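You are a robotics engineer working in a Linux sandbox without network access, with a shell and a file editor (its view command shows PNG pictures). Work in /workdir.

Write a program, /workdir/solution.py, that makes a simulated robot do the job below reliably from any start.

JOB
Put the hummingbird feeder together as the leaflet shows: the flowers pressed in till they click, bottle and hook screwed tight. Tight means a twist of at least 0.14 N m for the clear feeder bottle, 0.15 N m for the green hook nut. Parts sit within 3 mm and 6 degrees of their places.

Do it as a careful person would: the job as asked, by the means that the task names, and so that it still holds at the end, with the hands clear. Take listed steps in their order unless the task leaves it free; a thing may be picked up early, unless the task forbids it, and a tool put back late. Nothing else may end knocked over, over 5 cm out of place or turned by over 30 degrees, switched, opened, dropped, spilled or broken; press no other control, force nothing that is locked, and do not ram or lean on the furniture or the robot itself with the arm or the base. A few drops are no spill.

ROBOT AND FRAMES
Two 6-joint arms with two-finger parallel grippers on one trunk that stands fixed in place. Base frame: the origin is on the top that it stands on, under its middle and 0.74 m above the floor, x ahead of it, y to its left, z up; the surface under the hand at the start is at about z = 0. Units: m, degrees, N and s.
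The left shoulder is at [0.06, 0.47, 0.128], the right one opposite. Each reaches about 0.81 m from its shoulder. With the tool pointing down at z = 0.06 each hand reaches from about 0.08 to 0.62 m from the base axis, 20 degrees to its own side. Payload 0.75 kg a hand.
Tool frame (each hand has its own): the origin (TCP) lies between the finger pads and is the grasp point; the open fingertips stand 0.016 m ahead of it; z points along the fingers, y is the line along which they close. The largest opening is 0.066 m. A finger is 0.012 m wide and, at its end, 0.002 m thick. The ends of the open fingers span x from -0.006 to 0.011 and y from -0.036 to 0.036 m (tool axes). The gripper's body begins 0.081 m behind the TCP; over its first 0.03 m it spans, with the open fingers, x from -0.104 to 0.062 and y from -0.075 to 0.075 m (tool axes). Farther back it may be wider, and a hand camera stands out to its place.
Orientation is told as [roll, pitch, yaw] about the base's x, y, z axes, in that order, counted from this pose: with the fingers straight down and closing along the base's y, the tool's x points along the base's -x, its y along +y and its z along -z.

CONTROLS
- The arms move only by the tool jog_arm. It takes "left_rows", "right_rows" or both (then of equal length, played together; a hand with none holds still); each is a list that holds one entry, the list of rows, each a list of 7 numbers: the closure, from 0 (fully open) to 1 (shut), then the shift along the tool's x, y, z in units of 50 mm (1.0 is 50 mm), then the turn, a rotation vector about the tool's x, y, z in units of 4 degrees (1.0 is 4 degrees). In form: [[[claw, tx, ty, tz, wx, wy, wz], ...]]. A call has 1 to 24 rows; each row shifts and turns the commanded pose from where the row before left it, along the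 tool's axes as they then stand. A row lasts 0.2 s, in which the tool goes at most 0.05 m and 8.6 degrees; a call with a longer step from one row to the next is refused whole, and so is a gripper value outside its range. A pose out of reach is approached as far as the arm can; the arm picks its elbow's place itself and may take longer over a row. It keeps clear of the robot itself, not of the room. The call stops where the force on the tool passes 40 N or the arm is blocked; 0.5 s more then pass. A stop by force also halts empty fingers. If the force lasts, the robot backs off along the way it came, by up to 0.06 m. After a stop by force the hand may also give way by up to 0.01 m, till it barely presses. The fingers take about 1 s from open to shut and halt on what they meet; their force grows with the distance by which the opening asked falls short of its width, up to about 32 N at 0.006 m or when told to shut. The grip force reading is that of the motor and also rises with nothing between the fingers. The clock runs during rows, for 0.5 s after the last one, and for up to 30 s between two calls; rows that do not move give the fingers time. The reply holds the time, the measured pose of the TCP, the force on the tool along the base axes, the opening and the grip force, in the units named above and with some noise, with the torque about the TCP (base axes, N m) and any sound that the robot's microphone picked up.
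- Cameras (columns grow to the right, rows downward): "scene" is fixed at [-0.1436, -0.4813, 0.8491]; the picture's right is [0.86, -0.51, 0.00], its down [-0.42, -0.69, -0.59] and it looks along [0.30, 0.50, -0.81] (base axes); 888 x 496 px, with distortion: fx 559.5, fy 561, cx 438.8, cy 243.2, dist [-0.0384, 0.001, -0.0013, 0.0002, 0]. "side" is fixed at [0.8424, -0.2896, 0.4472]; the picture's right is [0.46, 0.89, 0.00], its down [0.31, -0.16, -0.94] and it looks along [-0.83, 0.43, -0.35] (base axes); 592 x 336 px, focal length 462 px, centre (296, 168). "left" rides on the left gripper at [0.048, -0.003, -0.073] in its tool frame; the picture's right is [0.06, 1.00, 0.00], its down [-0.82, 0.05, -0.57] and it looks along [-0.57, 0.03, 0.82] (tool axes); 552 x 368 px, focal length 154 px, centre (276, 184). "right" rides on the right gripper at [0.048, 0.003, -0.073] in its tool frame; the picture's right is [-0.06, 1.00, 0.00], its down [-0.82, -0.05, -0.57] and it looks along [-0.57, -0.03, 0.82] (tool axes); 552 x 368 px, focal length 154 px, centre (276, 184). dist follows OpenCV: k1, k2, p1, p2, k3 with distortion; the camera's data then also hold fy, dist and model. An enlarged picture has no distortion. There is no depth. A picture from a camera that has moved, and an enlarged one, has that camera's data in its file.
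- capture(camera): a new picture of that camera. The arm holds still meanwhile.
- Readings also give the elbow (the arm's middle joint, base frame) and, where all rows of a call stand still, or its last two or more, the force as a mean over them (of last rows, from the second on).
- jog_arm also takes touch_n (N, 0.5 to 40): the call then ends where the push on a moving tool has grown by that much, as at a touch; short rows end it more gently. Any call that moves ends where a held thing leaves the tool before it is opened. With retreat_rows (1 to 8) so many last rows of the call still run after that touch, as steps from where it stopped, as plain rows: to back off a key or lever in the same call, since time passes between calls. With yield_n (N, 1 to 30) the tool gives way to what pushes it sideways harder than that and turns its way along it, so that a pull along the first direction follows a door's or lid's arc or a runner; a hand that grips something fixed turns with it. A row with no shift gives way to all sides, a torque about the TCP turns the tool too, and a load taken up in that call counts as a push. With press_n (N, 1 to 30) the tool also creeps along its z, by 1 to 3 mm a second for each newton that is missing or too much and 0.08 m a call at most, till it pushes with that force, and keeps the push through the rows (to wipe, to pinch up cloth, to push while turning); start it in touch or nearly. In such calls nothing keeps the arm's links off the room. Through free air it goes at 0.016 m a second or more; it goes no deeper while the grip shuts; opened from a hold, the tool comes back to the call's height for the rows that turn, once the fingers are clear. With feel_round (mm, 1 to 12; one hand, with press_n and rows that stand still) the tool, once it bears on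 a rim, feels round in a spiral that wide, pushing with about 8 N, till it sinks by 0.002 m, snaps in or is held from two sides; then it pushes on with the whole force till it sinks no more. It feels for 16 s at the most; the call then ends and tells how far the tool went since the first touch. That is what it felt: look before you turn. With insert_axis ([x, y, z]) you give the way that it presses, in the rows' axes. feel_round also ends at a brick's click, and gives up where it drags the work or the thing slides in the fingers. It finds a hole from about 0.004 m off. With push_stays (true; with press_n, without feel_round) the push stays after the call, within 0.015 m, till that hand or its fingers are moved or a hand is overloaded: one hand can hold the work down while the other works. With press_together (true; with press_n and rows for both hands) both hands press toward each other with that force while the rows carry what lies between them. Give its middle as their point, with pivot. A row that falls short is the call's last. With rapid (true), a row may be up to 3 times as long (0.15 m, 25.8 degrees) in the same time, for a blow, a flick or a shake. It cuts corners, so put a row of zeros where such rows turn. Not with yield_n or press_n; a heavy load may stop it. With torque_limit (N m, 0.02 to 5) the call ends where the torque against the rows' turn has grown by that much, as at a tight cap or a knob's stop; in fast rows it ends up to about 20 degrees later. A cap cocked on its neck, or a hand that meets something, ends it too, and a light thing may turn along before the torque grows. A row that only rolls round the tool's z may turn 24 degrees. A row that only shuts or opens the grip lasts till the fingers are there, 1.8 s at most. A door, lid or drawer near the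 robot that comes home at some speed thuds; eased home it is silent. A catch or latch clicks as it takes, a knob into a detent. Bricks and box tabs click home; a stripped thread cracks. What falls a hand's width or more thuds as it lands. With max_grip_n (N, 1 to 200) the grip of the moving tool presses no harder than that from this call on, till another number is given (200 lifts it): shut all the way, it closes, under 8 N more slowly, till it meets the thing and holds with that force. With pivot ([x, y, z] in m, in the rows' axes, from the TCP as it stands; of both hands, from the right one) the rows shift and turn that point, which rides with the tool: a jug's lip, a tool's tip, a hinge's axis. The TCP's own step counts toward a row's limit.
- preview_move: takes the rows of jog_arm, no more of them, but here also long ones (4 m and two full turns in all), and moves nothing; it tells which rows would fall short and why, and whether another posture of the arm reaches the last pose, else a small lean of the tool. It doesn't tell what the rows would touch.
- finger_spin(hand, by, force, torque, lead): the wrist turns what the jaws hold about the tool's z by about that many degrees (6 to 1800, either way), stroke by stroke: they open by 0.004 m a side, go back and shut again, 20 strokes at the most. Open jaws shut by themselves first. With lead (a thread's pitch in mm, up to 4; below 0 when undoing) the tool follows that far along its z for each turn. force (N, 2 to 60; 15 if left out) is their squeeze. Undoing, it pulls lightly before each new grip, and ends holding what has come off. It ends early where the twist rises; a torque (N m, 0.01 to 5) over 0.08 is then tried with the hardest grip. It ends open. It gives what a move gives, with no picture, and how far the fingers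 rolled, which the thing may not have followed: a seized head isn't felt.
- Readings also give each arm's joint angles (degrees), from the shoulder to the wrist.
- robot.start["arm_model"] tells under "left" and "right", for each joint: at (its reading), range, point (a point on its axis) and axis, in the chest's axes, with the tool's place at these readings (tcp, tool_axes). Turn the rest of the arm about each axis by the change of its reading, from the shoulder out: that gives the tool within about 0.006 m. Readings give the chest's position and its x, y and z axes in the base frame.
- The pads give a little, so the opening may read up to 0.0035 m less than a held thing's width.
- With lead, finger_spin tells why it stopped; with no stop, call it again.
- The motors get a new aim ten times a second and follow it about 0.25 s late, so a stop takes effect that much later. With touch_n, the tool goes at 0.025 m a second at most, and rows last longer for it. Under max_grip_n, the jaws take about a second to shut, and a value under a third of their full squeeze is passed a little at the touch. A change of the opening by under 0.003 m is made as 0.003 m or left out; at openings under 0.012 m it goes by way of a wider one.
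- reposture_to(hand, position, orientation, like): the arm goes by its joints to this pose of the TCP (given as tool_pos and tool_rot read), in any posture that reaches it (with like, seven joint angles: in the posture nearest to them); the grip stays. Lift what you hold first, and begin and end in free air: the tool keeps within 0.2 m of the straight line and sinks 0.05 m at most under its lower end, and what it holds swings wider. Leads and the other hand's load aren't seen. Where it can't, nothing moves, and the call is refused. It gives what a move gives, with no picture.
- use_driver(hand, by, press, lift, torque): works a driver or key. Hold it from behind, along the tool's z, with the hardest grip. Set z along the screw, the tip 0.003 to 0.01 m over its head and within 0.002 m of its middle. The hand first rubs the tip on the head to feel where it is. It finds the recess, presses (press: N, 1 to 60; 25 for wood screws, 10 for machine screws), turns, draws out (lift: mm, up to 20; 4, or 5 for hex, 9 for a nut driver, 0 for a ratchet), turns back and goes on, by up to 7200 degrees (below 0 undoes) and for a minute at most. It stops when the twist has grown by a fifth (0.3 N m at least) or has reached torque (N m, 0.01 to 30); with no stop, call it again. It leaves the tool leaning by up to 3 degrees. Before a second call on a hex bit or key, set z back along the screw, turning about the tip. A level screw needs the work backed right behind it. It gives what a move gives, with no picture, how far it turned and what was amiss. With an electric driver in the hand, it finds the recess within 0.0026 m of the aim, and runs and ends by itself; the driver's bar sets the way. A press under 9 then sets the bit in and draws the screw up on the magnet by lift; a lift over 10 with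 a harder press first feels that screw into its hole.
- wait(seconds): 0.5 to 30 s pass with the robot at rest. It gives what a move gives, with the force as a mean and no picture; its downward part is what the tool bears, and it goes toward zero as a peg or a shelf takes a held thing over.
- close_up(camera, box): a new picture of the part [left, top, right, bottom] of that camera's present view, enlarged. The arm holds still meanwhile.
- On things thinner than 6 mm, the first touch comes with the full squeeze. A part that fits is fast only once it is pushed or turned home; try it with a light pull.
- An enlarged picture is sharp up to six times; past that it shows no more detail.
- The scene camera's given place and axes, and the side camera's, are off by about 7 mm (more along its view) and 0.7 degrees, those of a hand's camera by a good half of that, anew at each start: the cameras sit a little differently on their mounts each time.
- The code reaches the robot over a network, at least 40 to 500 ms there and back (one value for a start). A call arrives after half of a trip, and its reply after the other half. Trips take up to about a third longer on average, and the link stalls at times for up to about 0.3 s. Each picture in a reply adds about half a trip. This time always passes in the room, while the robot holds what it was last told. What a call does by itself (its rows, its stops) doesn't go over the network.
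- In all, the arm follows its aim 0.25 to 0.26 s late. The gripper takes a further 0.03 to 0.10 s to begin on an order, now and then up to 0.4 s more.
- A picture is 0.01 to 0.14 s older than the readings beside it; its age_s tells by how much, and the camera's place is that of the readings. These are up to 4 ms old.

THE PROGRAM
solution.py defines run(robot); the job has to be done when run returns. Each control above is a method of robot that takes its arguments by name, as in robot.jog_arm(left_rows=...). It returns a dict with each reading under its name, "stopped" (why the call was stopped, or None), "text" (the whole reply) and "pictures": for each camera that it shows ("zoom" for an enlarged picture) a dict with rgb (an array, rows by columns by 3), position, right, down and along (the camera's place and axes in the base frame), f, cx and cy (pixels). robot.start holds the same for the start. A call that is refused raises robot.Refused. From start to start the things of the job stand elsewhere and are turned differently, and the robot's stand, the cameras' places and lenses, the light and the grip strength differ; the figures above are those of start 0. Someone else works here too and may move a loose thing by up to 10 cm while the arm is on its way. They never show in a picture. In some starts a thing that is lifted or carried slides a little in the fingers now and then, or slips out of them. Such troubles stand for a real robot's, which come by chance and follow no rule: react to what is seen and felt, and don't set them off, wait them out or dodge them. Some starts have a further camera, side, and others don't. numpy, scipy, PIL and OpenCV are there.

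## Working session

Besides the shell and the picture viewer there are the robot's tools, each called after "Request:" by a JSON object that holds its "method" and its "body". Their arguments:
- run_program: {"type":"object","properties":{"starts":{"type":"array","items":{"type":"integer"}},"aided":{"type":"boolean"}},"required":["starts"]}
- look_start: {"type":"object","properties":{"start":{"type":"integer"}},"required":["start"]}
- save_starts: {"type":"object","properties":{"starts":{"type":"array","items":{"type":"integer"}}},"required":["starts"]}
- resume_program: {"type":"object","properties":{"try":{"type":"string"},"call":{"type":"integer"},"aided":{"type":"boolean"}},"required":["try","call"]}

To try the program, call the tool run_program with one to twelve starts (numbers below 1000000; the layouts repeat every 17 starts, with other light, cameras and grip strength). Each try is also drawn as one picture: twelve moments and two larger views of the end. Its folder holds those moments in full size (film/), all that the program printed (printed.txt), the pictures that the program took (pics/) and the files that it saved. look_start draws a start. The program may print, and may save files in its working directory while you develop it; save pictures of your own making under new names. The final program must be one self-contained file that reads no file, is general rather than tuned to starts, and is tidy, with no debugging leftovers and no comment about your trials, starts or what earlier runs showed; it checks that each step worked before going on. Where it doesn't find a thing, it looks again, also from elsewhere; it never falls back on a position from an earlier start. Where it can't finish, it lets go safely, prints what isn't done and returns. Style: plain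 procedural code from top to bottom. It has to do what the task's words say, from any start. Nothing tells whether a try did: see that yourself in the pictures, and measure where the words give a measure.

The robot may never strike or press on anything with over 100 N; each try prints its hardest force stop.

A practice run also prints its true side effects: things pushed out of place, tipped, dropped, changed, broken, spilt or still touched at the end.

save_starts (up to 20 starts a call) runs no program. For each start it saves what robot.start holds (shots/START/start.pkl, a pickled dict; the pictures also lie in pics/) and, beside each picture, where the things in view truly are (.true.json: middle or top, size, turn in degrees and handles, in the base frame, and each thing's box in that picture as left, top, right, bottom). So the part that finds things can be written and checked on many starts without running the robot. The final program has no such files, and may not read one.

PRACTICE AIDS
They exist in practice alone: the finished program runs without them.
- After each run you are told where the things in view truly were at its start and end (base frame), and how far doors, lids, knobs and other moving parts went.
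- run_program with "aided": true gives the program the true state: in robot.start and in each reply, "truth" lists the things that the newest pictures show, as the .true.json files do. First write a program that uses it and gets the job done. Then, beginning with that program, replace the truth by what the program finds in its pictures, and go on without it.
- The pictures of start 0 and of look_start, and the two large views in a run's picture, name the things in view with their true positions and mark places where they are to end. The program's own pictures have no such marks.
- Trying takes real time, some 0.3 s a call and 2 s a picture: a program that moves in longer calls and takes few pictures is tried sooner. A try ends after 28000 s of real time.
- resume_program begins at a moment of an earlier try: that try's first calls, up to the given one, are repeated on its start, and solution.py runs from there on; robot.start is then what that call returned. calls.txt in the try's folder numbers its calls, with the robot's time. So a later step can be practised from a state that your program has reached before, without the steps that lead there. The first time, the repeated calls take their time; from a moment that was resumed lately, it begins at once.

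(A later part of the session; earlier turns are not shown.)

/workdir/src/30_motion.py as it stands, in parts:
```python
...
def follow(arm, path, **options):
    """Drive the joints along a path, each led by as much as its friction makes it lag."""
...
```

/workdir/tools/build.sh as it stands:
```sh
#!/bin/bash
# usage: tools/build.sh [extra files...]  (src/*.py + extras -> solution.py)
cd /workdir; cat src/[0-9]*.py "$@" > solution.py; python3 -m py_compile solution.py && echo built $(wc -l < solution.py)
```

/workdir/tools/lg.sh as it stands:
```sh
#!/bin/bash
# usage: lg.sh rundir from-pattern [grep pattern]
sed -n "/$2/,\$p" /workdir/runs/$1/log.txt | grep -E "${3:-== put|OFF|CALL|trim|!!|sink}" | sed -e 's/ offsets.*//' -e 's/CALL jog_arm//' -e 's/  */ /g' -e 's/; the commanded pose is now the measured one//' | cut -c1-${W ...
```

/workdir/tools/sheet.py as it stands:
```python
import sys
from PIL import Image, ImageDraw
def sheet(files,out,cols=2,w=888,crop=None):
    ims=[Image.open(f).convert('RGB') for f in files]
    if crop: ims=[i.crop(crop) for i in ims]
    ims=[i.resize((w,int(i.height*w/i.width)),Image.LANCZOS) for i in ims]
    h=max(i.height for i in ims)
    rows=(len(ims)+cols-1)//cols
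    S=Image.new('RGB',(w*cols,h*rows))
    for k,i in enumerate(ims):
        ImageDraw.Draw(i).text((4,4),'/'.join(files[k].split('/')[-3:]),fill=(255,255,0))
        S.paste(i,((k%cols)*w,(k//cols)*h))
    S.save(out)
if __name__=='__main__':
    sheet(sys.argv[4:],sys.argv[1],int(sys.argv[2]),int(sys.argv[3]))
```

```bash
cd /workdir && cat src/70_steps.py; W=200 tools/lg.sh 017_start0 screw_nut 'sink|OFF|INSPECT|==|trim'
```

```text
# ---------------------------------------------------------------- the leaflet's steps

RING_SEAT, FLOWER_DEPTH, BOTTLE_SEAT, ROOF_SEAT, NUT_SEAT = 6 * MM, 8 * MM, 27.7 * MM, 141.7 * MM, 175.5 * MM
COLLAR_TOP, STUD_TIP = 40 * MM, 187.7 * MM


def put_ring(cell):
    holds = [(0.0, pose(bearing(a) * 0.079 + UP * MM, tilted(a + side, 0)) @ pose(-PAD))
             for a in range(15, 360, 30) for side in (90, -90)]
    find(cell, cell["feeder"], nearest_arm(cell, cell["at"].get("ring", cell["at"]["dish"])[:3, 3]))
    arm = fetch(cell, RING, holds)
    seat = carry_over(cell, arm, [(0.0, pose(UP * RING_SEAT, spin(90 * k))) for k in range(4)], 0.055)
    off = line_up(cell, arm, seat, [0.036, 0.024, 0.011, 0.004], 1.0 * MM)
    touch_down(arm, off[2])
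    ease_off(arm, true_pose(arm))
    let_go(arm, 0.014, 0.06)
    cell["at"]["ring"] = cell["at"]["dish"] @ seat
    found = inspect(cell, arm, RING, seat)
    if not in_place(found, seat):
        raise Trouble("the ring does not lie on the dish's flange")
    del cell["at"]["ring"]
    add_to_feeder(cell, RING, seat)


def press_till_click(arm, forces):
    """Press harder and harder till a click is heard. Returns whether it was."""
    stance = true_pose(arm)
    for force in forces:
        bear_down(arm, stance, force, 2)
    ease_off(arm, stance)
    clicked, arm["heard"] = "snap" in arm["heard"], ""
    return clicked


def press_flower(cell, arm, seat):
    """Press a flower that stands in its socket home with the shut fingertips. Returns whether it clicked."""
    holds = [tip_hold(0.026, yaw, 0) for yaw in range(0, 360, 30)]
    hold = holds[easiest(arm, [(0.0, cell["at"]["dish"] @ seat @ hold) for hold in holds], 0.0, obstacles(cell), 0.02)]
    set_opening(arm, 0.0)
    travel(cell, arm, shifted(cell["at"]["dish"] @ seat @ hold, UP * 0.012), LOW)
    inspect(cell, arm, FLOWER, seat)
    move(arm, cell["at"]["dish"] @ seat @ hold, step=0.008)
    trim(arm, cell["at"]["dish"] @ seat @ hold, PAD, 1.2 * MM, 2 * MM)
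    touch_down(arm, 0.009)
    clicked = press_till_click(arm, (10, 18, 25, 30, 33))
    rise(arm, 0.03)
    set_opening(arm, GRIPS["flower"][0])
    return clicked


def put_flower(cell):
    socket = SOCKETS[len(cell["fitted"]) - 1]
    holds = [(0.12 * abs(lean), tip_hold(9.8 * MM, a, lean)) for a in range(18, 360, 36) for lean in (0, 10, -10, 20, -20)]
    arm = fetch(cell, FLOWER, holds)
    if len(cell["fitted"]) < 4:
        cell["at"]["flower"] = arm["taken_at"]
    seat = carry_over(cell, arm, [(0.0, pose(socket - UP * FLOWER_DEPTH, spin(a))) for a in range(0, 360, 15)], 0.03)
    arm["heard"] = ""
    off = enter(cell, arm, seat, FLOWER_DEPTH, 0.8 * MM)
    touch_down(arm, off[2])
    seat = pose(seat[:3, 3], spin(yaw_of(inverse(cell["at"]["dish"]) @ held_parts(arm)[0][1])))
    clicked = press_till_click(arm, (9, 15))
    let_go(arm, 0.036, 0.03)
    if not clicked:
        clicked = press_flower(cell, arm, seat)
    found = inspect(cell, arm, FLOWER, seat)
    if not clicked or not in_place(found, seat):
        raise Trouble("the flower did not click home")
    add_to_feeder(cell, FLOWER, pose(seat[:3, 3], spin(yaw_of(found))))


def put_bottle(cell):
    arm = fetch(cell, BOTTLE, axial_holds(BOTTLE_GRIP, range(0, 360, 15)))
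    seat = carry_over(cell, arm, with_room_to_roll(cell, arm, BOTTLE_SEAT), 0.035)
    off = enter(cell, arm, seat, COLLAR_TOP - BOTTLE_SEAT, 0.9 * MM)
    touch_down(arm, off[2] - 4 * MM)
    for _ in range(3):
        run_down(cell, arm, seat, BOTTLE_GRIP, 14)
        if roll_room(arm) < 90:
            regrip(arm, -180, BOTTLE_GRIP)
        if tighten(arm, 20):
            break
    else:
        raise Trouble("the bottle did not get tight")
    let_go(arm, FULL_OPENING, 0.08)
    if not in_place(inspect(cell, arm, BOTTLE, seat), seat):
        raise Trouble("the bottle is not down on its seat")
    add_to_feeder(cell, BOTTLE, seat)


def stud_tip(cell, arm):
    """Where the tip of the fitted bottle's stud is seen to be from here."""
    where = upright(cell["at"]["dish"]) @ pose(UP * BOTTLE_SEAT)
    view = look(arm, extent(BOTTLE, where)[BOTTLE["edges"][::3, 2] > 0.08])
    found, share = fit(BOTTLE, where, view, (5, 2.5, 1.5, 1), (0.01, 0.01, 2 * MM, 0.4, 0.4, 1.0), held_parts(arm))
    if share < 0.55:
        raise Trouble("the bottle is no longer where it stood")
    return place(found, UP * (STUD_TIP - BOTTLE_SEAT))


def rehearse_roof(cell, arm):
    """The roof will hide the stud, so learn with the empty hand how a look from beside differs from one from above."""
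    dish = upright(find(cell, cell["feeder"], arm))
    over = dish @ pose(UP * (STUD_TIP + 8 * MM))
    ways = [(yaw, lean) for yaw in range(0, 360, 20) for lean in (0, 12, 24, -12, -24, 36)]
    choices = [(0.1 * abs(lean), over @ tip_hold(22.5 * MM, yaw, lean)) for yaw, lean in ways]
    k = easiest(arm, choices, 0.04, obstacles(cell), 0.01)
    above, lean = choices[k][1], ways[k][1]
    choices = []
    for aside in [bearing(angle) * 0.11 for angle in range(0, 360, 30)]:
        view = {**arm["wide"], "camera": shifted(above, aside) @ arm["mount"]}
        seen = outline(BOTTLE, dish @ pose(UP * BOTTLE_SEAT), view, [(ROOF, shifted(over, aside))])
        near_trunk = max(0.0, 0.11 - size(over[:2, 3] + aside[:2])) / MM
        choices.append((near_trunk - 0.1 * np.sum(seen["points"][:, 2] > 0.1), shifted(above, aside)))
    beside = choices[easiest(arm, choices, 0.04, obstacles(cell))][1]
    set_opening(arm, GRIPS["roof"][0])
    travel(cell, arm, shifted(above, -UP * 0.022), HIGH)
    follow_part(cell, arm, cell["feeder"])
    tip = stud_tip(cell, arm)
    move(arm, above)
    move(arm, beside)
    return {"lean": lean, "beside": beside, "offsets": arm["offsets"], "drift": tip - stud_tip(cell, arm)}


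def put_roof(cell):
    arm = nearest_arm(cell, cell["at"]["roof"][:3, 3])
    rehearsal = rehearse_roof(cell, arm)
    fetch(cell, ROOF, [(0.0, tip_hold(22.5 * MM, yaw, rehearsal["lean"])) for yaw in range(0, 360, 20)])
    arm["offsets"] = rehearsal["offsets"]
    travel(cell, arm, rehearsal["beside"], LOW)
    tip = stud_tip(cell, arm) + rehearsal["drift"]
    for k, aside in enumerate([np.zeros(3)] + [bearing(120 * k + 60 * (k // 3)) * 1.7 * MM for k in range(6)]):
        check_held(arm)
        mouth = place(arm["held"][1], UP * 17 * MM)
        goal = pose(tip + aside + UP * 4 * MM, swing(held_parts(arm)[0][1][:3, 2], UP) @ true_pose(arm)[:3, :3]) @ pose(-mouth)
        if k == 0:
            move(arm, shifted(goal, UP * 0.021))
            move(arm, goal, step=0.012)
        trim(arm, goal, mouth, 0.7 * MM, 1.6 * MM, tries=8)
        touch_down(arm, place(true_pose(arm), mouth)[2] - tip[2] + 7 * MM)
        if place(true_pose(arm), mouth)[2] < tip[2] - 4 * MM:
            break
        sink(arm, -6 * MM)
    else:
        raise Trouble("the roof did not go onto the stud")
    move(arm, shifted(true_pose(arm), UP * (ROOF_SEAT + 6 * MM - held_parts(arm)[0][1][2, 3])), step=0.004)
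    touch_down(arm, held_parts(arm)[0][1][2, 3] - ROOF_SEAT + 2 * MM)
    ease_off(arm, true_pose(arm))
    let_go(arm, GRIPS["roof"][0], 0.03)
    seat = pose(UP * ROOF_SEAT)
    where = pose(tip - UP * (STUD_TIP - ROOF_SEAT))
    found, share = fit(ROOF, where, look(arm, extent(ROOF, where)), (6, 3, 1.5, 1), (5 * MM, 5 * MM, 5 * MM, 4, 4, 1))
    if share < GOOD_FIT["roof"] or abs(found[2, 3] - where[2, 3]) > 2.5 * MM or angle_between(found[:3, 2], UP) > 4:
        raise Trouble("the roof does not rest on the bottle")
    add_to_feeder(cell, ROOF, seat)


def put_nut(cell):
    arm = fetch(cell, NUT, axial_holds(NUT_GRIP, [a + b for a in (0, 180) for b in range(-45, 46, 15)]))
    seat = carry_over(cell, arm, with_room_to_roll(cell, arm, NUT_SEAT), 0.025)
    off = enter(cell, arm, seat, STUD_TIP - NUT_SEAT, 0.8 * MM)
    touch_down(arm, off[2] - 5 * MM)
    screw_nut(cell, arm, seat)


def screw_nut(cell, arm, seat):
    run_down(cell, arm, seat, NUT_GRIP, 11)
    for _ in range(3):
        across = wrap(heading(true_pose(arm)[:3, 0]) - yaw_of(held_parts(arm)[0][1]), 180)
        regrip(arm, across - 180 * (roll_room(arm) - across < 110), TIP + 21.5 * MM, 2 * MM)
        if tighten(arm, 24):
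            break
        check_held(arm)
    else:
        raise Trouble("the nut did not get tight")
    seat = pose(seat[:3, 3], spin(yaw_of(inverse(cell["at"]["dish"]) @ held_parts(arm)[0][1])))
    let_go(arm, GRIPS["nut"][0], 0.02)
    found = inspect(cell, arm, NUT, seat)
    rise(arm, 0.03)
    if not in_place(found, seat):
        raise Trouble("the nut is not down on the roof")
    add_to_feeder(cell, NUT, seat)


# ---------------------------------------------------------------- the job

def set_up(robot):
    cell = {"robot": robot, "arms": {hand: new_arm(robot, hand) for hand in HANDS}, "working": None, "at": {}, "fitted": [],
            "feeder": DISH, "span": (-0.5, 0.8), "bare": np.zeros(MAP.shape[:2], bool)}
    for arm in sorted(cell["arms"].values(), key=lambda arm: -arm["read"][1, 3] * np.sign(arm["points"][1, 1])):
        move(arm, within_reach(arm, shifted(true_pose(arm), UP * max(0.0, 0.3 - arm["read"][2, 3]))), rest=0)
        park(cell, arm)
        find_mount(arm)
        arm["balance"] = balance_of(robot.capture(camera=arm["hand"])["pictures"][arm["hand"]])
    return cell


def survey(cell):
    """Find the parts, and how far forward and back they stand."""
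    pictures = fixed_pictures(cell)
    for shape in (DISH, RING, ROOF, FLOWER, NUT, BOTTLE):
        for point in sightings(cell, shape, pictures)[:1]:
            cell["at"][shape["name"]] = pose(point)
    cell["span"] = (-0.07, 0.3)
    if "flower" in cell["at"]:
        cell["at"].setdefault("bottle", cell["at"]["flower"])
    for shape in (BOTTLE, NUT):
        find(cell, shape)
    find(cell, DISH, cell["arms"][cell["working"]])


def recover(cell):
    """Get the working hand clear after a step has failed."""
    if not cell["working"]:
        return
    arm = cell["arms"][cell["working"]]
    jog(arm, still(arm, 2))
    if arm["held"] and arm["width"] < arm["held_width"] - 3 * MM:
        cell["at"][arm["held"][0]["name"]] = pose(held_parts(arm)[0][1][:3, 3] * [1, 1, 0])
        arm["held"] = None
    if not arm["held"]:
        set_opening(arm, max(arm["width"], 0.03))
    rise(arm, 0.05)


def carry_out(cell, step):
    """Try a step till it has worked. Returns whether it has."""
    for _ in range(3):
        try:
            if step is not survey:
                make_room(cell)
            step(cell)
            return True
        except (Trouble, cell["robot"].Refused) as trouble:
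            print(f"Trouble: {trouble}.")
            recover(cell)
    return False


def assemble(cell):
    for step in ([put_ring] + [put_flower] * 4 + [put_bottle, put_roof, put_nut])[len(cell["fitted"]):]:
        if not carry_out(cell, step):
            print("Not done:", step.__name__)
            break
    if cell["working"]:
        park(cell, cell["arms"][cell["working"]])


def run(robot):
    cell = set_up(robot)
    if carry_out(cell, survey):
        assemble(cell)
[517 0s] == screw_nut right
[518 868s] sink:bear went 0.7 -0.3 -0.1 tilt 0.1 F -0 -5 11 Mz -0.01 | play 0.05 1.71 0.50 0.08 -0.18 0.02 | tau 0.31 5.96 2.53 0.10 -0.96 -0.01 w 23.9
[519 874s] sink:ROLL 130/130 went 0.5 0.1 -1.5 tilt 0.4 F -1 -6 10 Mz 0.03 | play 0.11 1.28 0.93 0.06 -0.63 0.00 | tau 0.19 5.32 1.90 0.12 -1.20 0.02 w 23.9
[520 880s] sink:ROLL 130/129 went -0.0 0.7 -1.2 tilt 0.1 F 0 -3 9 Mz 0.02 | play 0.13 1.27 0.73 -0.06 -0.25 0.51 | tau 0.29 4.86 2.32 0.16 -0.47 0.01 w 23.9
[521 883s] sink:ROLL 65/65 went -0.4 0.2 -1.0 tilt 0.1 F 0 1 14 Mz 0.01 | play 0.11 1.27 0.53 -0.11 -0.04 0.21 | tau 0.03 6.65 3.97 0.08 -0.07 0.03 w 23.9
[522 886s] sink:ease went -0.4 -0.3 0.1 tilt 0.2 F 1 5 4 Mz -0.04 | play 0.09 -0.30 0.53 -0.13 -0.37 -0.08 | tau 0.18 1.46 1.82 0.03 0.88 -0.03 w 23.9
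[523 886s] OFF [-0.2 0.4 3.8] rel tilt 0.2
[523 886s] == regrip right
[525 894s] sink:ROLL -335/-335 went -0.0 -0.1 0.1 tilt 0.1 F 0 2 0 Mz -0.01 | play -0.00 -0.23 0.15 0.05 -0.07 -0.60 | tau -0.03 0.08 0.37 -0.07 0.32 -0.01 w 39.8
[526 896s] trim True 0 [0.7 0.1 0.8] -> [0.7 0.1 0.8]
[528 900s] sink:bear went 0.2 -0.4 -0.1 tilt 0.2 F 1 1 7 Mz -0.02 | play 0.02 1.36 0.25 -0.06 0.17 -0.04 | tau 0.19 3.58 2.47 0.17 0.36 -0.02 w 23.7
[529 901s] sink:bear went 0.1 0.0 0.0 tilt 0.0 F 0 1 10 Mz -0.04 | play 0.11 1.69 0.45 -0.22 0.17 -0.03 | tau 0.19 5.16 3.28 0.17 0.21 -0.04 w 23.7
[530 907s] sink:ROLL 130/130 went -0.3 0.2 -0.5 tilt 0.2 F 1 1 8 Mz 0.03 | play -0.02 1.56 0.56 0.03 0.05 0.25 | tau 0.17 3.94 2.62 0.17 0.29 0.03 w 23.7
[531 909s] sink:bear went -0.0 0.0 -0.2 tilt 0.2 F 1 2 12 Mz 0.02 | play 0.02 1.91 0.52 -0.07 0.25 0.06 | tau 0.09 6.16 4.27 0.30 0.65 0.02 w 23.7
[532 914s] sink:ROLL 130/130 went 0.9 -1.1 -0.7 tilt 0.5 F 0 -2 10 Mz 0.05 | play 0.12 1.76 0.65 -0.04 -0.15 0.30 | tau 0.24 5.12 2.75 0.19 -0.20 0.04 w 23.7
[533 918s] sink:ROLL 75/75 went -0.7 -0.0 -0.7 tilt 0.2 F 0 1 14 Mz 0.05 | play 0.07 1.69 0.64 -0.09 -0.19 0.17 | tau -0.12 6.67 4.23 -0.00 0.16 0.06 w 23.7
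[534 921s] sink:ease went -0.2 0.5 0.2 tilt 0.4 F 1 4 3 Mz 0.01 | play 0.04 0.04 -0.04 -0.06 -0.16 0.02 | tau -0.00 1.16 1.53 0.06 0.69 0.02 w 23.7
[535 921s] OFF [-0.1 0.7 2.2] rel tilt 0.2
[535 921s] == regrip right
[537 929s] sink:ROLL -335/-335 went -0.0 0.5 1.2 tilt 0.2 F 0 2 0 Mz 0.00 | play 0.04 0.15 -0.04 -0.04 0.13 -0.33 | tau -0.09 0.01 0.35 0.02 0.34 -0.00 w 39.8
[537 929s] trim True 0 [0.2 0.6 1.2] -> [0.2 0.6 1.2]
[539 933s] sink:bear went 0.1 0.0 -0.1 tilt 0.0 F 1 3 11 Mz -0.01 | play 0.05 1.34 0.58 -0.03 0.16 -0.32 | tau 0.03 5.04 3.56 0.08 0.50 -0.01 w 23.4
[540 939s] sink:ROLL 130/130 went 0.1 0.0 -0.4 tilt 0.0 F 1 2 6 Mz 0.04 | play 0.06 1.33 0.52 -0.02 0.18 -0.03 | tau 0.03 3.05 2.27 0.15 0.41 0.04 w 23.4
[541 940s] sink:bear went -0.1 -0.4 -0.0 tilt 0.1 F 0 2 11 Mz 0.00 | play 0.05 1.72 0.74 0.03 0.17 -0.05 | tau 0.02 5.71 3.88 0.05 0.54 -0.01 w 23.4
[542 946s] sink:ROLL 130/130 went 1.0 -0.7 -0.9 tilt 0.3 F 0 -1 10 Mz 0.03 | play 0.18 1.63 0.72 0.02 0.04 0.19 | tau 0.19 5.05 2.85 0.22 -0.10 0.02 w 23.4
[543 950s] sink:ROLL 75/75 went -0.7 -0.2 -0.6 tilt 0.2 F 0 1 11 Mz 0.02 | play 0.10 1.62 0.63 0.04 0.02 0.14 | tau 0.03 5.36 3.42 0.16 0.19 0.02 w 23.4
[544 953s] sink:ease went 0.1 1.0 0.2 tilt 0.4 F 1 3 0 Mz 0.00 | play 0.01 -0.04 0.09 0.12 -0.14 -0.05 | tau -0.04 -0.17 0.60 0.08 0.62 0.01 w 23.4
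[545 953s] OFF [-0.1 0.7 0.6] rel tilt 0.4
[545 953s] == regrip right
[547 960s] sink:ROLL -335/-335 went -0.3 -0.7 0.9 tilt 0.1 F 0 2 -0 Mz 0.01 | play 0.04 0.08 -0.30 -0.09 -0.00 -0.16 | tau -0.04 -0.31 0.17 0.02 0.34 0.01 w 40.3
[549 964s] trim True 2 [0.4 0.7 2. ] -> [ 0.2 -0.7 -1.2]
[551 968s] sink:bear went 0.2 0.2 -0.1 tilt 0.1 F -0 -1 4 Mz -0.01 | play 0.06 1.37 0.42 0.05 0.03 -0.10 | tau -0.12 2.17 1.07 0.01 -0.21 -0.01 w 23.4
[552 969s] sink:bear went 0.0 0.0 -0.1 tilt 0.1 F -0 1 12 Mz 0.07 | play 0.08 1.83 0.97 0.05 0.02 -0.08 | tau -0.16 6.09 3.88 0.02 0.31 0.06 w 23.4
[553 974s] sink:ROLL 130/85 STOP went -0.2 -1.4 -0.9 tilt 0.5 F -0 -0 1 Mz -0.09 | play 0.00 0.00 0.00 0.00 -0.00 0.00 | tau -0.10 0.64 0.23 -0.02 -0.21 -0.08 w 23.1
[554 975s] sink:ease went -0.0 0.0 -0.0 tilt 0.1 F -0 -1 -0 Mz 0.00 | play 0.04 -0.07 0.11 -0.04 -0.45 0.80 | tau 0.08 -0.26 -0.50 0.02 -0.46 0.01 w 23.1
[555 975s] OFF [-0.2 0.7 -0.2] rel tilt 0.2
[555 975s] == regrip right
[557 980s] sink:ROLL 76/76 went 0.5 1.9 -0.8 tilt 0.6 F 0 2 1 Mz -0.01 | play -0.05 -0.10 0.02 0.10 0.21 1.02 | tau -0.10 0.49 0.79 -0.02 0.44 -0.01 w 40.3
[559 983s] trim True 1 [0.2 0. 3.1] -> [ 0.2 -0.3 0.9]
[560 985s] == tighten right
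[561 987s] sink:bear went 0.9 -0.6 -0.5 tilt 0.3 F 0 -1 8 Mz 0.03 | play 0.15 1.18 0.70 0.08 -0.24 -0.17 | tau 0.26 4.23 2.34 0.13 -0.16 0.03 w 0.5
[562 989s] sink:bear went 0.2 0.2 -0.2 tilt 0.1 F -0 1 18 Mz 0.02 | play 0.24 1.86 1.46 0.09 -0.40 -0.06 | tau -0.10 8.99 5.36 0.10 -0.01 0.03 w 0.5
[563 991s] sink:bear went -0.2 -0.3 -0.4 tilt 0.0 F 0 0 20 Mz 0.02 | play 0.31 2.32 1.73 0.09 -0.46 0.01 | tau 0.19 10.08 6.03 0.30 0.07 0.03 w 0.5
[564 993s] sink:bear went -0.0 -0.2 -0.1 tilt 0.1 F -0 -3 22 Mz 0.03 | play 0.40 2.73 1.74 0.09 -0.39 0.00 | tau 0.23 11.25 6.15 0.23 -0.36 0.02 w 0.5
[565 995s] sink:ROLL 4/3 went -0.5 0.1 -0.0 tilt 0.1 F 0 -4 23 Mz 0.19 | play 0.32 2.67 1.84 0.13 -0.49 1.24 | tau 0.27 11.69 6.28 0.18 -0.54 0.18 w 0.5
[566 996s] sink:ROLL 2/2 went -0.1 0.5 -0.0 tilt 0.0 F 0 -4 22 Mz 0.27 | play 0.29 2.54 2.07 0.16 -0.58 1.51 | tau 0.31 11.60 6.19 0.20 -0.62 0.27 w 0.5
[567 998s] sink:ROLL 2/2 went -0.1 0.1 0.0 tilt 0.2 F 1 -3 23 Mz 0.27 | play 0.34 2.50 2.13 -0.01 -0.62 1.54 | tau 0.47 12.02 6.54 0.21 -0.53 0.27 w 0.5
[568 1000s] sink:ROLL 2/2 went -0.2 -0.1 -0.0 tilt 0.0 F 0 -4 20 Mz 0.26 | play 0.31 2.54 2.06 0.03 -0.59 1.70 | tau 0.36 10.62 5.69 0.11 -0.45 0.25 w 0.8
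[569 1002s] sink:bear went 0.0 0.1 -0.1 tilt 0.0 F 1 2 32 Mz 0.19 | play 0.32 2.72 2.48 0.00 -0.80 1.10 | tau 0.30 15.33 9.35 0.22 0.13 0.21 w 0.8
[570 1003s] sink:ROLL 2/1 went -0.0 0.2 -0.0 tilt 0.2 F 1 1 32 Mz 0.32 | play 0.34 2.81 2.32 -0.06 -0.59 2.00 | tau 0.06 15.59 9.46 0.21 0.19 0.33 w 0.8
[571 1007s] sink:ease went -0.3 0.1 0.1 tilt 0.2 F 0 2 1 Mz -0.04 | play -0.03 -0.19 0.34 -0.01 -0.31 -0.15 | tau 0.00 0.44 0.74 -0.01 0.48 -0.04 w 0.8
[571 1007s] == let_go right
[574 1010s] INSPECT nut (array([-0.2, 0.8, -0.1]), 0.1)
```

```bash
cd /workdir
tools/build.sh tools/debug.py
```

```text
built 1740
```

Request:
{"method": "run_program", "body": {"starts": [1,2,3,6], "aided": true}}

```text
start 1: the program ran to its end; ended at 689 s after 452 calls; force stops 0; side effects: none; picture: runs/018_start1/film.png
truly, at the start (base frame, m): red feeder dish middle [0.168, -0.068, 0.02], turned -108.0 degrees; green perch ring middle [0.031, 0.204, 0.006], turned -67.0 degrees; red feeder roof middle [0.225, 0.152, 0.017], turned -92.0 degrees; yellow feeder flower middle [0.076, -0.194, 0.019], turned -93.0 degrees; yellow feeder flower middle [0.072, -0.254, 0.019], turned -93.0 degrees; yellow feeder flower middle [0.135, -0.197, 0.019], turned -93.0 degrees; yellow feeder flower middle [0.132, -0.257, 0.019], turned -93.0 degrees; clear feeder bottle middle [0.098, -0.324, 0.086], turned -93.0 degrees; green hook nut middle [0.271, -0.21, 0.026], turned -69.0 degrees; leaflet middle [0.413, 0.161, 0.133], turned -86.0 degrees; drying board middle [0.102, -0.259, 0.009], turned -93.0 degrees
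truly, at the end (base frame, m): red feeder dish middle [0.162, -0.079, 0.02], turned -119.0 degrees; green perch ring middle [0.162, -0.078, 0.012], turned -29.0 degrees; red feeder roof middle [0.162, -0.078, 0.159], turned -103.0 degrees; yellow feeder flower middle [0.199, -0.069, 0.036], turned -117.0 degrees; yellow feeder flower middle [0.151, -0.042, 0.036], turned -102.0 degrees; yellow feeder flower middle [0.172, -0.117, 0.036], turned -101.0 degrees; yellow feeder flower middle [0.124, -0.09, 0.036], turned -103.0 degrees; clear feeder bottle middle [0.162, -0.079, 0.108], turned 42.0 degrees; green hook nut middle [0.162, -0.079, 0.202], turned -164.0 degrees; drying board middle [0.101, -0.26, 0.009], turned -93.0 degrees; leaflet middle [0.413, 0.161, 0.133], turned -86.0 degrees
calls 452 views 120 clock 688.5

start 2: the program ran to its end; ended at 36 s after 28 calls; force stops 0; side effects: none; picture: runs/018_start2/film.png
truly, at the start (base frame, m): red feeder dish middle [0.147, 0.049, 0.02], turned -66.0 degrees; green perch ring middle [0.046, 0.259, 0.006], turned -74.0 degrees; red feeder roof middle [0.239, 0.283, 0.017], turned -106.0 degrees; yellow feeder flower middle [0.005, -0.187, 0.019], turned -89.0 degrees; yellow feeder flower middle [0.005, -0.247, 0.019], turned -89.0 degrees; yellow feeder flower middle [0.065, -0.186, 0.019], turned -89.0 degrees; yellow feeder flower middle [0.065, -0.246, 0.019], turned -89.0 degrees; clear feeder bottle middle [0.036, -0.316, 0.086], turned -89.0 degrees; green hook nut middle [0.133, -0.066, 0.026], turned -118.0 degrees; leaflet middle [0.455, 0.188, 0.133], turned -85.0 degrees; drying board middle [0.035, -0.251, 0.009], turned -89.0 degrees
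truly, at the end (base frame, m): red feeder dish middle [0.147, 0.049, 0.02], turned -66.0 degrees; green perch ring middle [0.046, 0.259, 0.006], turned -74.0 degrees; red feeder roof middle [0.239, 0.283, 0.017], turned -106.0 degrees; yellow feeder flower middle [0.005, -0.187, 0.019], turned -89.0 degrees; yellow feeder flower middle [0.005, -0.247, 0.019], turned -89.0 degrees; yellow feeder flower middle [0.065, -0.186, 0.019], turned -89.0 degrees; yellow feeder flower middle [0.065, -0.246, 0.019], turned -89.0 degrees; clear feeder bottle middle [0.036, -0.316, 0.086], turned -89.0 degrees; green hook nut middle [0.133, -0.066, 0.026], turned -118.0 degrees; drying board middle [0.035, -0.251, 0.009], turned -89.0 degrees; leaflet middle [0.455, 0.188, 0.133], turned -85.0 degrees
Trouble: the right arm was stopped on its way.
Trouble: the right arm was stopped on its way.
Trouble: the right arm was stopped on its way.
calls 28 views 2 clock 36.0

start 3: the program ran to its end; ended at 36 s after 28 calls; force stops 0; side effects: none; picture: runs/018_start3/film.png
truly, at the start (base frame, m): red feeder dish middle [0.161, 0.043, 0.02], turned -57.0 degrees; green perch ring middle [0.073, 0.274, 0.006], turned -90.0 degrees; red feeder roof middle [0.266, 0.251, 0.017], turned -89.0 degrees; yellow feeder flower middle [0.008, -0.168, 0.019], turned -84.0 degrees; yellow feeder flower middle [0.014, -0.228, 0.019], turned -84.0 degrees; yellow feeder flower middle [0.068, -0.162, 0.019], turned -84.0 degrees; yellow feeder flower middle [0.074, -0.222, 0.019], turned -84.0 degrees; clear feeder bottle middle [0.051, -0.293, 0.086], turned -84.0 degrees; green hook nut middle [0.196, -0.111, 0.026], turned -83.0 degrees; leaflet middle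 [0.471, 0.346, 0.133], turned -86.0 degrees; drying board middle [0.045, -0.229, 0.009], turned -84.0 degrees
truly, at the end (base frame, m): red feeder dish middle [0.161, 0.043, 0.02], turned -57.0 degrees; green perch ring middle [0.073, 0.274, 0.006], turned -90.0 degrees; red feeder roof middle [0.266, 0.251, 0.017], turned -89.0 degrees; yellow feeder flower middle [0.008, -0.168, 0.019], turned -84.0 degrees; yellow feeder flower middle [0.014, -0.228, 0.019], turned -84.0 degrees; yellow feeder flower middle [0.068, -0.162, 0.019], turned -84.0 degrees; yellow feeder flower middle [0.074, -0.222, 0.019], turned -84.0 degrees; clear feeder bottle middle [0.051, -0.293, 0.086], turned -84.0 degrees; green hook nut middle [0.196, -0.111, 0.026], turned -83.0 degrees; leaflet middle [0.471, 0.346, 0.133], turned -86.0 degrees; drying board middle [0.045, -0.229, 0.009], turned -84.0 degrees
Trouble: the right arm was stopped on its way.
Trouble: the right arm was stopped on its way.
Trouble: the right arm was stopped on its way.
calls 28 views 2 clock 35.9

start 6: the program ran to its end; ended at 770 s after 575 calls; force stops 0; side effects: none; picture: runs/018_start6/film.png
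truly, at the start (base frame, m): red feeder dish middle [0.148, 0.104, 0.02], turned 94.0 degrees; green perch ring middle [0.206, -0.135, 0.006], turned 110.0 degrees; red feeder roof middle [0.024, -0.123, 0.017], turned 90.0 degrees; yellow feeder flower middle [0.195, 0.227, 0.019], turned 64.0 degrees; yellow feeder flower middle [0.221, 0.281, 0.019], turned 64.0 degrees; yellow feeder flower middle [0.141, 0.254, 0.019], turned 64.0 degrees; yellow feeder flower middle [0.168, 0.308, 0.019], turned 64.0 degrees; clear feeder bottle middle [0.225, 0.356, 0.086], turned 64.0 degrees; green hook nut middle [0.066, 0.219, 0.026], turned 77.0 degrees; drying board middle [0.196, 0.298, 0.009], turned 64.0 degrees
truly, at the end (base frame, m): red feeder dish middle [0.148, 0.106, 0.02], turned 89.0 degrees; green perch ring middle [0.148, 0.106, 0.012], turned -91.0 degrees; red feeder roof middle [0.148, 0.106, 0.159], turned 70.0 degrees; yellow feeder flower middle [0.176, 0.133, 0.036], turned 10.0 degrees; yellow feeder flower middle [0.121, 0.135, 0.036], turned 27.0 degrees; yellow feeder flower middle [0.175, 0.079, 0.036], turned 71.0 degrees; yellow feeder flower middle [0.12, 0.08, 0.036], turned 56.0 degrees; clear feeder bottle middle [0.148, 0.106, 0.108], turned -164.0 degrees; green hook nut middle [0.148, 0.106, 0.202], turned -166.0 degrees; drying board middle [0.193, 0.299, 0.009], turned 63.0 degrees
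Trouble: the ring is no longer where it stood.
calls 575 views 142 clock 770.0
```

```bash
cd /workdir && cut -c1-420 runs/018_start2/log.txt | grep -v TRUTH | head -20; tail -22 runs/018_start2/calls.txt | cut -c1-200; echo; grep -E 'TRUTH|!!|== (put|move|press|rec)' runs/018_start6/log.txt | cut -c1-130 | head -30
```

```text
[3 4s] mount right True [ 6.4 -1.2 -2.2]
[7 8s] mount left True [-4.3  2.5  0.5]
[10 8s] == find  bottle
[10 8s] == look_from_above  right bottle
[11 13s]   CALL jog_arm {} stopped: stopped in row 5 (right hand): the arm was blocked (upper arm on something outside); the commanded pose is now the measured one F [0.6, -0.1, -1.3] M [0.04, -0.07, -0.01] w 0.0659 | the right upper arm leant on something, up to 36 N / stops so far: 1 / stopped in row 5 (right hand): the arm was blocked (upper arm on something outside); the commanded pose is now the measured one
[11 13s] !! TROUBLE in look_from_above the right arm was stopped on its way
[11 13s] !! TROUBLE in find the right arm was stopped on its way
[11 13s] == recover 
[17 19s] == find  bottle
[17 19s] == look_from_above  right bottle
[18 23s]   CALL jog_arm {} stopped: stopped in row 5 (right hand): the arm was blocked (upper arm on something outside); the commanded pose is now the measured one F [0.0, -1.0, -1.9] M [0.04, -0.08, 0.01] w 0.0659 | the right upper arm leant on something, up to 34 N / stops so far: 2 / stopped in row 5 (right hand): the arm was blocked (upper arm on something outside); the commanded pose is now the measured one
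[18 23s] !! TROUBLE in look_from_above the right arm was stopped on its way
[18 23s] !! TROUBLE in find the right arm was stopped on its way
[18 23s] == recover 
[24 28s] == find  bottle
[24 28s] == look_from_above  right bottle
[25 32s]   CALL jog_arm {} stopped: stopped in row 5 (right hand): the arm was blocked (upper arm on something outside); the commanded pose is now the measured one F [1.0, -0.2, -0.6] M [-0.03, 0.01, -0.01] w 0.0659 | the right upper arm leant on something, up to 36 N / hardest press of base, trunk or arm so far: 32 N / stops so far: 3 / stopped in row 5 (right hand): the arm was blocked (upper arm on something outsi
[25 32s] !! TROUBLE in look_from_above the right arm was stopped on its way
[25 32s] !! TROUBLE in find the right arm was stopped on its way
[25 32s] == recover 
7 8.5 s close_up
8 8.7 s capture
9 8.8 s capture
10 8.8 s capture
11 13.0 s jog_arm
12 14.0 s jog_arm
13 14.8 s jog_arm
14 16.9 s jog_arm
15 18.7 s jog_arm
16 18.8 s capture
17 18.8 s capture
18 22.6 s jog_arm
19 23.5 s jog_arm
20 24.3 s jog_arm
21 26.5 s jog_arm
22 28.3 s jog_arm
23 28.4 s capture
24 28.4 s capture
25 32.1 s jog_arm
26 33.1 s jog_arm
27 33.9 s jog_arm
28 36.0 s jog_arm

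[1 1s]    TRUTH red feeder dish [148. 104.  20.] yaw 94.0 tilt 0
[1 1s]    TRUTH green perch ring [ 206. -135.    6.] yaw 110.0 tilt 0
[1 1s]    TRUTH red feeder roof [  24. -123.   17.] yaw 90.0 tilt 0
[1 1s]    TRUTH yellow feeder flower [195. 227.  19.] yaw 64.0 tilt 0
[1 1s]    TRUTH yellow feeder flower [221. 281.  19.] yaw 64.0 tilt 0
[1 1s]    TRUTH yellow feeder flower [141. 254.  19.] yaw 64.0 tilt 0
[1 1s]    TRUTH yellow feeder flower [168. 308.  19.] yaw 64.0 tilt 0
[1 1s]    TRUTH clear feeder bottle [225. 356.  86.] yaw 64.0 tilt 0
[1 1s]    TRUTH green hook nut [ 66. 219.  26.] yaw 77.0 tilt 0
[1 1s]    TRUTH drying board [196. 298.   9.] yaw 64.0 tilt 0
[14 16s]    TRUTH leaflet [-205.  -75.  133.] yaw 102.0 tilt 0
[19 18s] == move_nut 
[40 40s]    TRUTH green hook nut [ 67. 219.  49.] yaw 77.0 tilt 0
[41 40s] == put_down  left
[42 42s]    TRUTH green hook nut [ 14. 214.  28.] yaw 66.0 tilt 1
[47 49s] == put_ring 
[56 65s]    TRUTH green perch ring [249. -52.   6.] yaw 110.0 tilt 0
[57 65s] !! TROUBLE in take the ring is no longer where it stood
[57 65s] !! TROUBLE in put_ring the ring is no longer where it stood
[57 65s] == recover 
[60 69s] == put_ring 
[85 96s]    TRUTH green perch ring [247. -57.  26.] yaw 108.0 tilt 0
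[87 101s]    TRUTH green perch ring [211.  98. 111.] yaw -125.0 tilt 1
[88 104s]    TRUTH green perch ring [149. 105.  68.] yaw -85.0 tilt 1
[90 106s]    TRUTH green perch ring [148. 105.  45.] yaw -85.0 tilt 0
[94 110s]    TRUTH green perch ring [151. 104.  38.] yaw -85.0 tilt 0
[98 113s]    TRUTH green perch ring [149. 106.  25.] yaw -85.0 tilt 1
[101 116s]    TRUTH green perch ring [148. 103.  16.] yaw -85.0 tilt 1
[117 133s] == put_flower 
[140 163s]    TRUTH yellow feeder flower [193. 230.  39.] yaw 64.0 tilt 0
```

View /workdir/runs/018_start2/film.png

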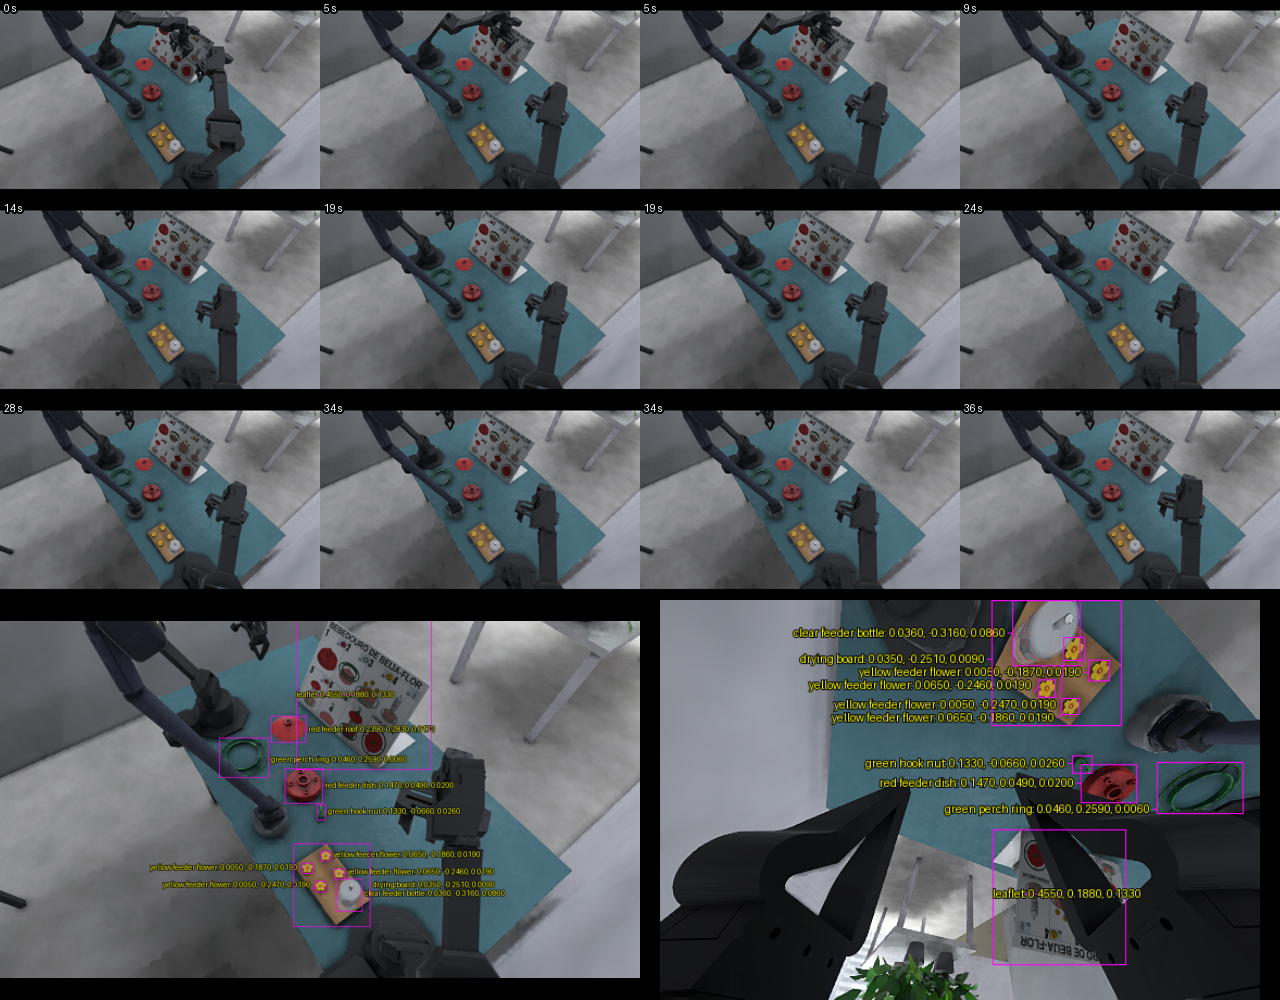

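```bash
cd /workdir && cat tools/dev.py && python3 - <<'EOF'
import pickle,numpy as np
np.set_printoptions(precision=2,suppress=True,linewidth=200)
for s in (2,3):
    F=pickle.load(open(f'runs/018_start{s}/follow.pkl','rb'))
    for f in F[:8]: print(s,f['call'],f['by'],f['hand'],np.degrees(f['q']),np.degrees(f['q']+f['asked']))
st=pickle.load(open('shots/2/start.pkl','rb'))
m=st['arm_model']['right']
print(m)
EOF
cat runs/018_start2/printed.txt | head -20; ls runs/018_start2 runs/018_start2/pics | head -40
```

```text
import pickle,json,glob,sys,os
for _f in sorted(glob.glob('/workdir/src/[0-9]*.py')): exec(compile(open(_f).read(),_f,'exec'))
np.set_printoptions(precision=2,suppress=True,linewidth=200)
def draw(shape,where,view,img=None,col=(255,255,255),others=(),k=1.5):
    if img is None: img=cv2.resize(np.clip(view['rgb'],0,255).astype(np.uint8),None,fx=k,fy=k,interpolation=cv2.INTER_CUBIC)
    e=outline(shape,where,view,others); px=project(view,place(where,e['points']))[0]
    for q,sd,kd in zip(px,e['side'],e['kind']): cv2.circle(img,(int((q[0]+.5)*k),int((q[1]+.5)*k)),1,(0,255,255) if sd else (0,0,255) if kd else col,-1)
    return img
def sheet(ims,path,cols=3,w=600):
    ims=[cv2.resize(i,(w,int(w*2/3))) if abs(i.shape[1]/i.shape[0]-1.5)<.02 else np.vstack([cv2.resize(i,(w,int(w*i.shape[0]/i.shape[1]))),np.zeros((int(w*2/3)-int(w*i.shape[0]/i.shape[1]),w,3),np.uint8)]) for i in ims]
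    while len(ims)%cols: ims.append(ims[0]*0)
    cv2.imwrite(path,np.vstack([np.hstack(ims[i:i+cols]) for i in range(0,len(ims),cols)])[...,::-1])
SH={'dish':DISH,'ring':RING,'flower':FLOWER,'bottle':BOTTLE,'roof':ROOF,'nut':NUT}
def kind_of(name):
    for k in ('dish','ring','flower','bottle','roof','nut'):
        if k in name and 'board' not in name and 'leaflet' not in name: return k
def truth_of(s):
    T=[]
    for f in sorted(glob.glob(f'/workdir/shots/{s}/pics/*.true.json')):
        j=json.load(open(f))
        for t in (j if isinstance(j,list) else j.get('things',j)):
            if not any(t['name']==u['name'] and size(np.array(t['centre'])-u['centre'])<.005 for u in T): T.append(t)
    return T
2 1 move right [49.7   1.98 82.76  0.09 96.   49.45] [ 49.7    3.64  71.64   0.09 105.46  49.47]
2 2 travel right [ 49.65   3.84  72.35   0.19 104.89  49.45] [ 38.23 -33.1  109.99   0.01 103.15  18.18]
2 5 move left [ 54.46  29.5   49.6    0.09 101.7   54.04] [ 54.46  36.73  26.14   0.1  117.93  54.07]
2 6 travel left [ 54.51  37.09  26.2    0.21 117.72  53.97] [ 38.11 -33.17 110.01   0.01 103.2   18.08]
2 14 move right [ 48.65 -37.64 113.51  -0.33 103.33  15.13] [ 48.65 -34.65 101.8   -0.35 112.05  15.07]
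2 15 travel right [ 48.88 -34.15 101.82  -0.28 112.14  15.02] [ 38.23 -33.1  109.99   0.01 103.15  18.18]
2 21 move right [ 49.06 -37.47 113.42  -0.27 103.13  15.64] [ 49.06 -34.49 101.71  -0.28 111.86  15.6 ]
2 22 travel right [ 48.86 -33.7  101.5    0.13 111.9   15.06] [ 38.23 -33.1  109.99   0.01 103.15  18.18]
3 1 move right [37.33 -7.07 92.   -0.   95.88 37.47] [ 37.33  -5.85  82.9   -0.   103.76  37.47]
3 2 travel right [ 37.32  -5.62  83.61  -0.06 103.24  37.44] [ 38.16 -33.12 110.02   0.02 103.13  18.1 ]
3 5 move left [53.72 25.38 56.55  0.04 99.1  53.28] [ 53.72  34.37  26.05   0.04 120.61  53.3 ]
3 6 travel left [ 53.77  34.98  25.87  -0.1  120.84  53.28] [ 38.18 -33.14 110.05   0.01 103.14  18.15]
3 14 move right [ 51.24 -35.81 113.17  -0.27 102.25  21.82] [ 51.24 -33.05 101.57  -0.28 111.08  21.78]
3 15 travel right [ 51.03 -32.51 101.74  -0.24 111.01  21.59] [ 38.16 -33.12 110.02   0.02 103.13  18.1 ]
3 21 move right [ 50.75 -35.95 113.25   0.03 101.97  22.2 ] [ 50.75 -33.17 101.65   0.03 110.8   22.2 ]
3 22 travel right [ 50.7  -32.79 101.52   0.01 110.76  22.44] [ 38.16 -33.12 110.02   0.02 103.13  18.1 ]
{'at': [49.64, 1.96, 0.0, 82.84, 0.13, 95.96, 49.41], 'range': [[-175.0, 175.0], [-104.0, 70.0], [0.0, 0.0], [2.0, 178.0], [-175.0, 175.0], [-105.0, 126.0], [-175.0, 175.0]], 'point': [[0.06, -0.47, -0.048], [0.06, -0.47, 0.0], [0.06, -0.47, 0.0], [0.1052, -0.4168, 0.2978], [0.2342, -0.265, 0.316], [0.2987, -0.1892, 0.325], [0.2976, -0.1901, 0.2203]], 'axis': [[0.0, 0.0, 1.0], [-0.762, 0.6475, 0.0], [0.0, 0.0, 0.0], [-0.762, 0.6475, 0.0], [0.6449, 0.7589, 0.0907], [-0.7622, 0.6474, 0.0023], [-0.0104, -0.0086, -0.9999]], 'slides': [False, False, False, False, False, False, False], 'tcp': [0.2967, -0.1909, 0.1253], 'tool_axes': [[-0.9999, -0.0035, 0.0096],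 [-0.0036, 1.0, -0.0086], [-0.0096, -0.0086, -0.9999]]}
Trouble: the right arm was stopped on its way.
Trouble: the right arm was stopped on its way.
Trouble: the right arm was stopped on its way.
calls 28 views 2 clock 36.0
runs/018_start2:
calls.txt
film
film.png
follow.pkl
log.txt
pics
printed.txt
solution.py
views.pkl

runs/018_start2/pics:
000_left.json
000_left.png
000_right.json
000_right.png
000_scene.json
000_scene.png
000_side.json
000_side.png
003_zoom.json
003_zoom.png
004_right.json
004_right.png
008_zoom.json
008_zoom.png
009_left.json
009_left.png
010_scene.json
010_scene.png
011_side.json
011_side.png
018_scene.json
018_scene.png
019_side.json
019_side.png
026_scene.json
026_scene.png
027_side.json
027_side.png
```

```bash
cd /workdir && python3 tools/sheet.py pics/a.png 2 800 runs/018_start2/pics/010_scene.png runs/018_start2/pics/011_side.png runs/018_start2/pics/004_right.png runs/018_start2/pics/009_left.png; cat runs/018_start2/pics/010_scene.json | cut -c1-600; echo; cat runs/018_start2/pics/011_side.json | cut -c1-400
```

```text
{"position": [-0.1701, -0.4506, 0.9067], "right": [0.8234, -0.5674, 0.0], "down": [-0.4827, -0.7005, -0.5256], "along": [0.2982, 0.4328, -0.8507], "f": 477.4, "cx": 438.8, "cy": 243.2, "fy": 478.7, "dist": [-0.0384, 0.001, -0.0013, 0.0002, 0], "model": "radial", "age_s": 0.039}

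{"position": [-0.4524, 0.6419, 0.5327], "right": [-0.7635, -0.6459, 0.0], "down": [-0.319, 0.3771, -0.8695], "along": [0.5616, -0.6638, -0.4939], "f": 412.9, "cx": 296.0, "cy": 168.0, "age_s": 0.03}
```

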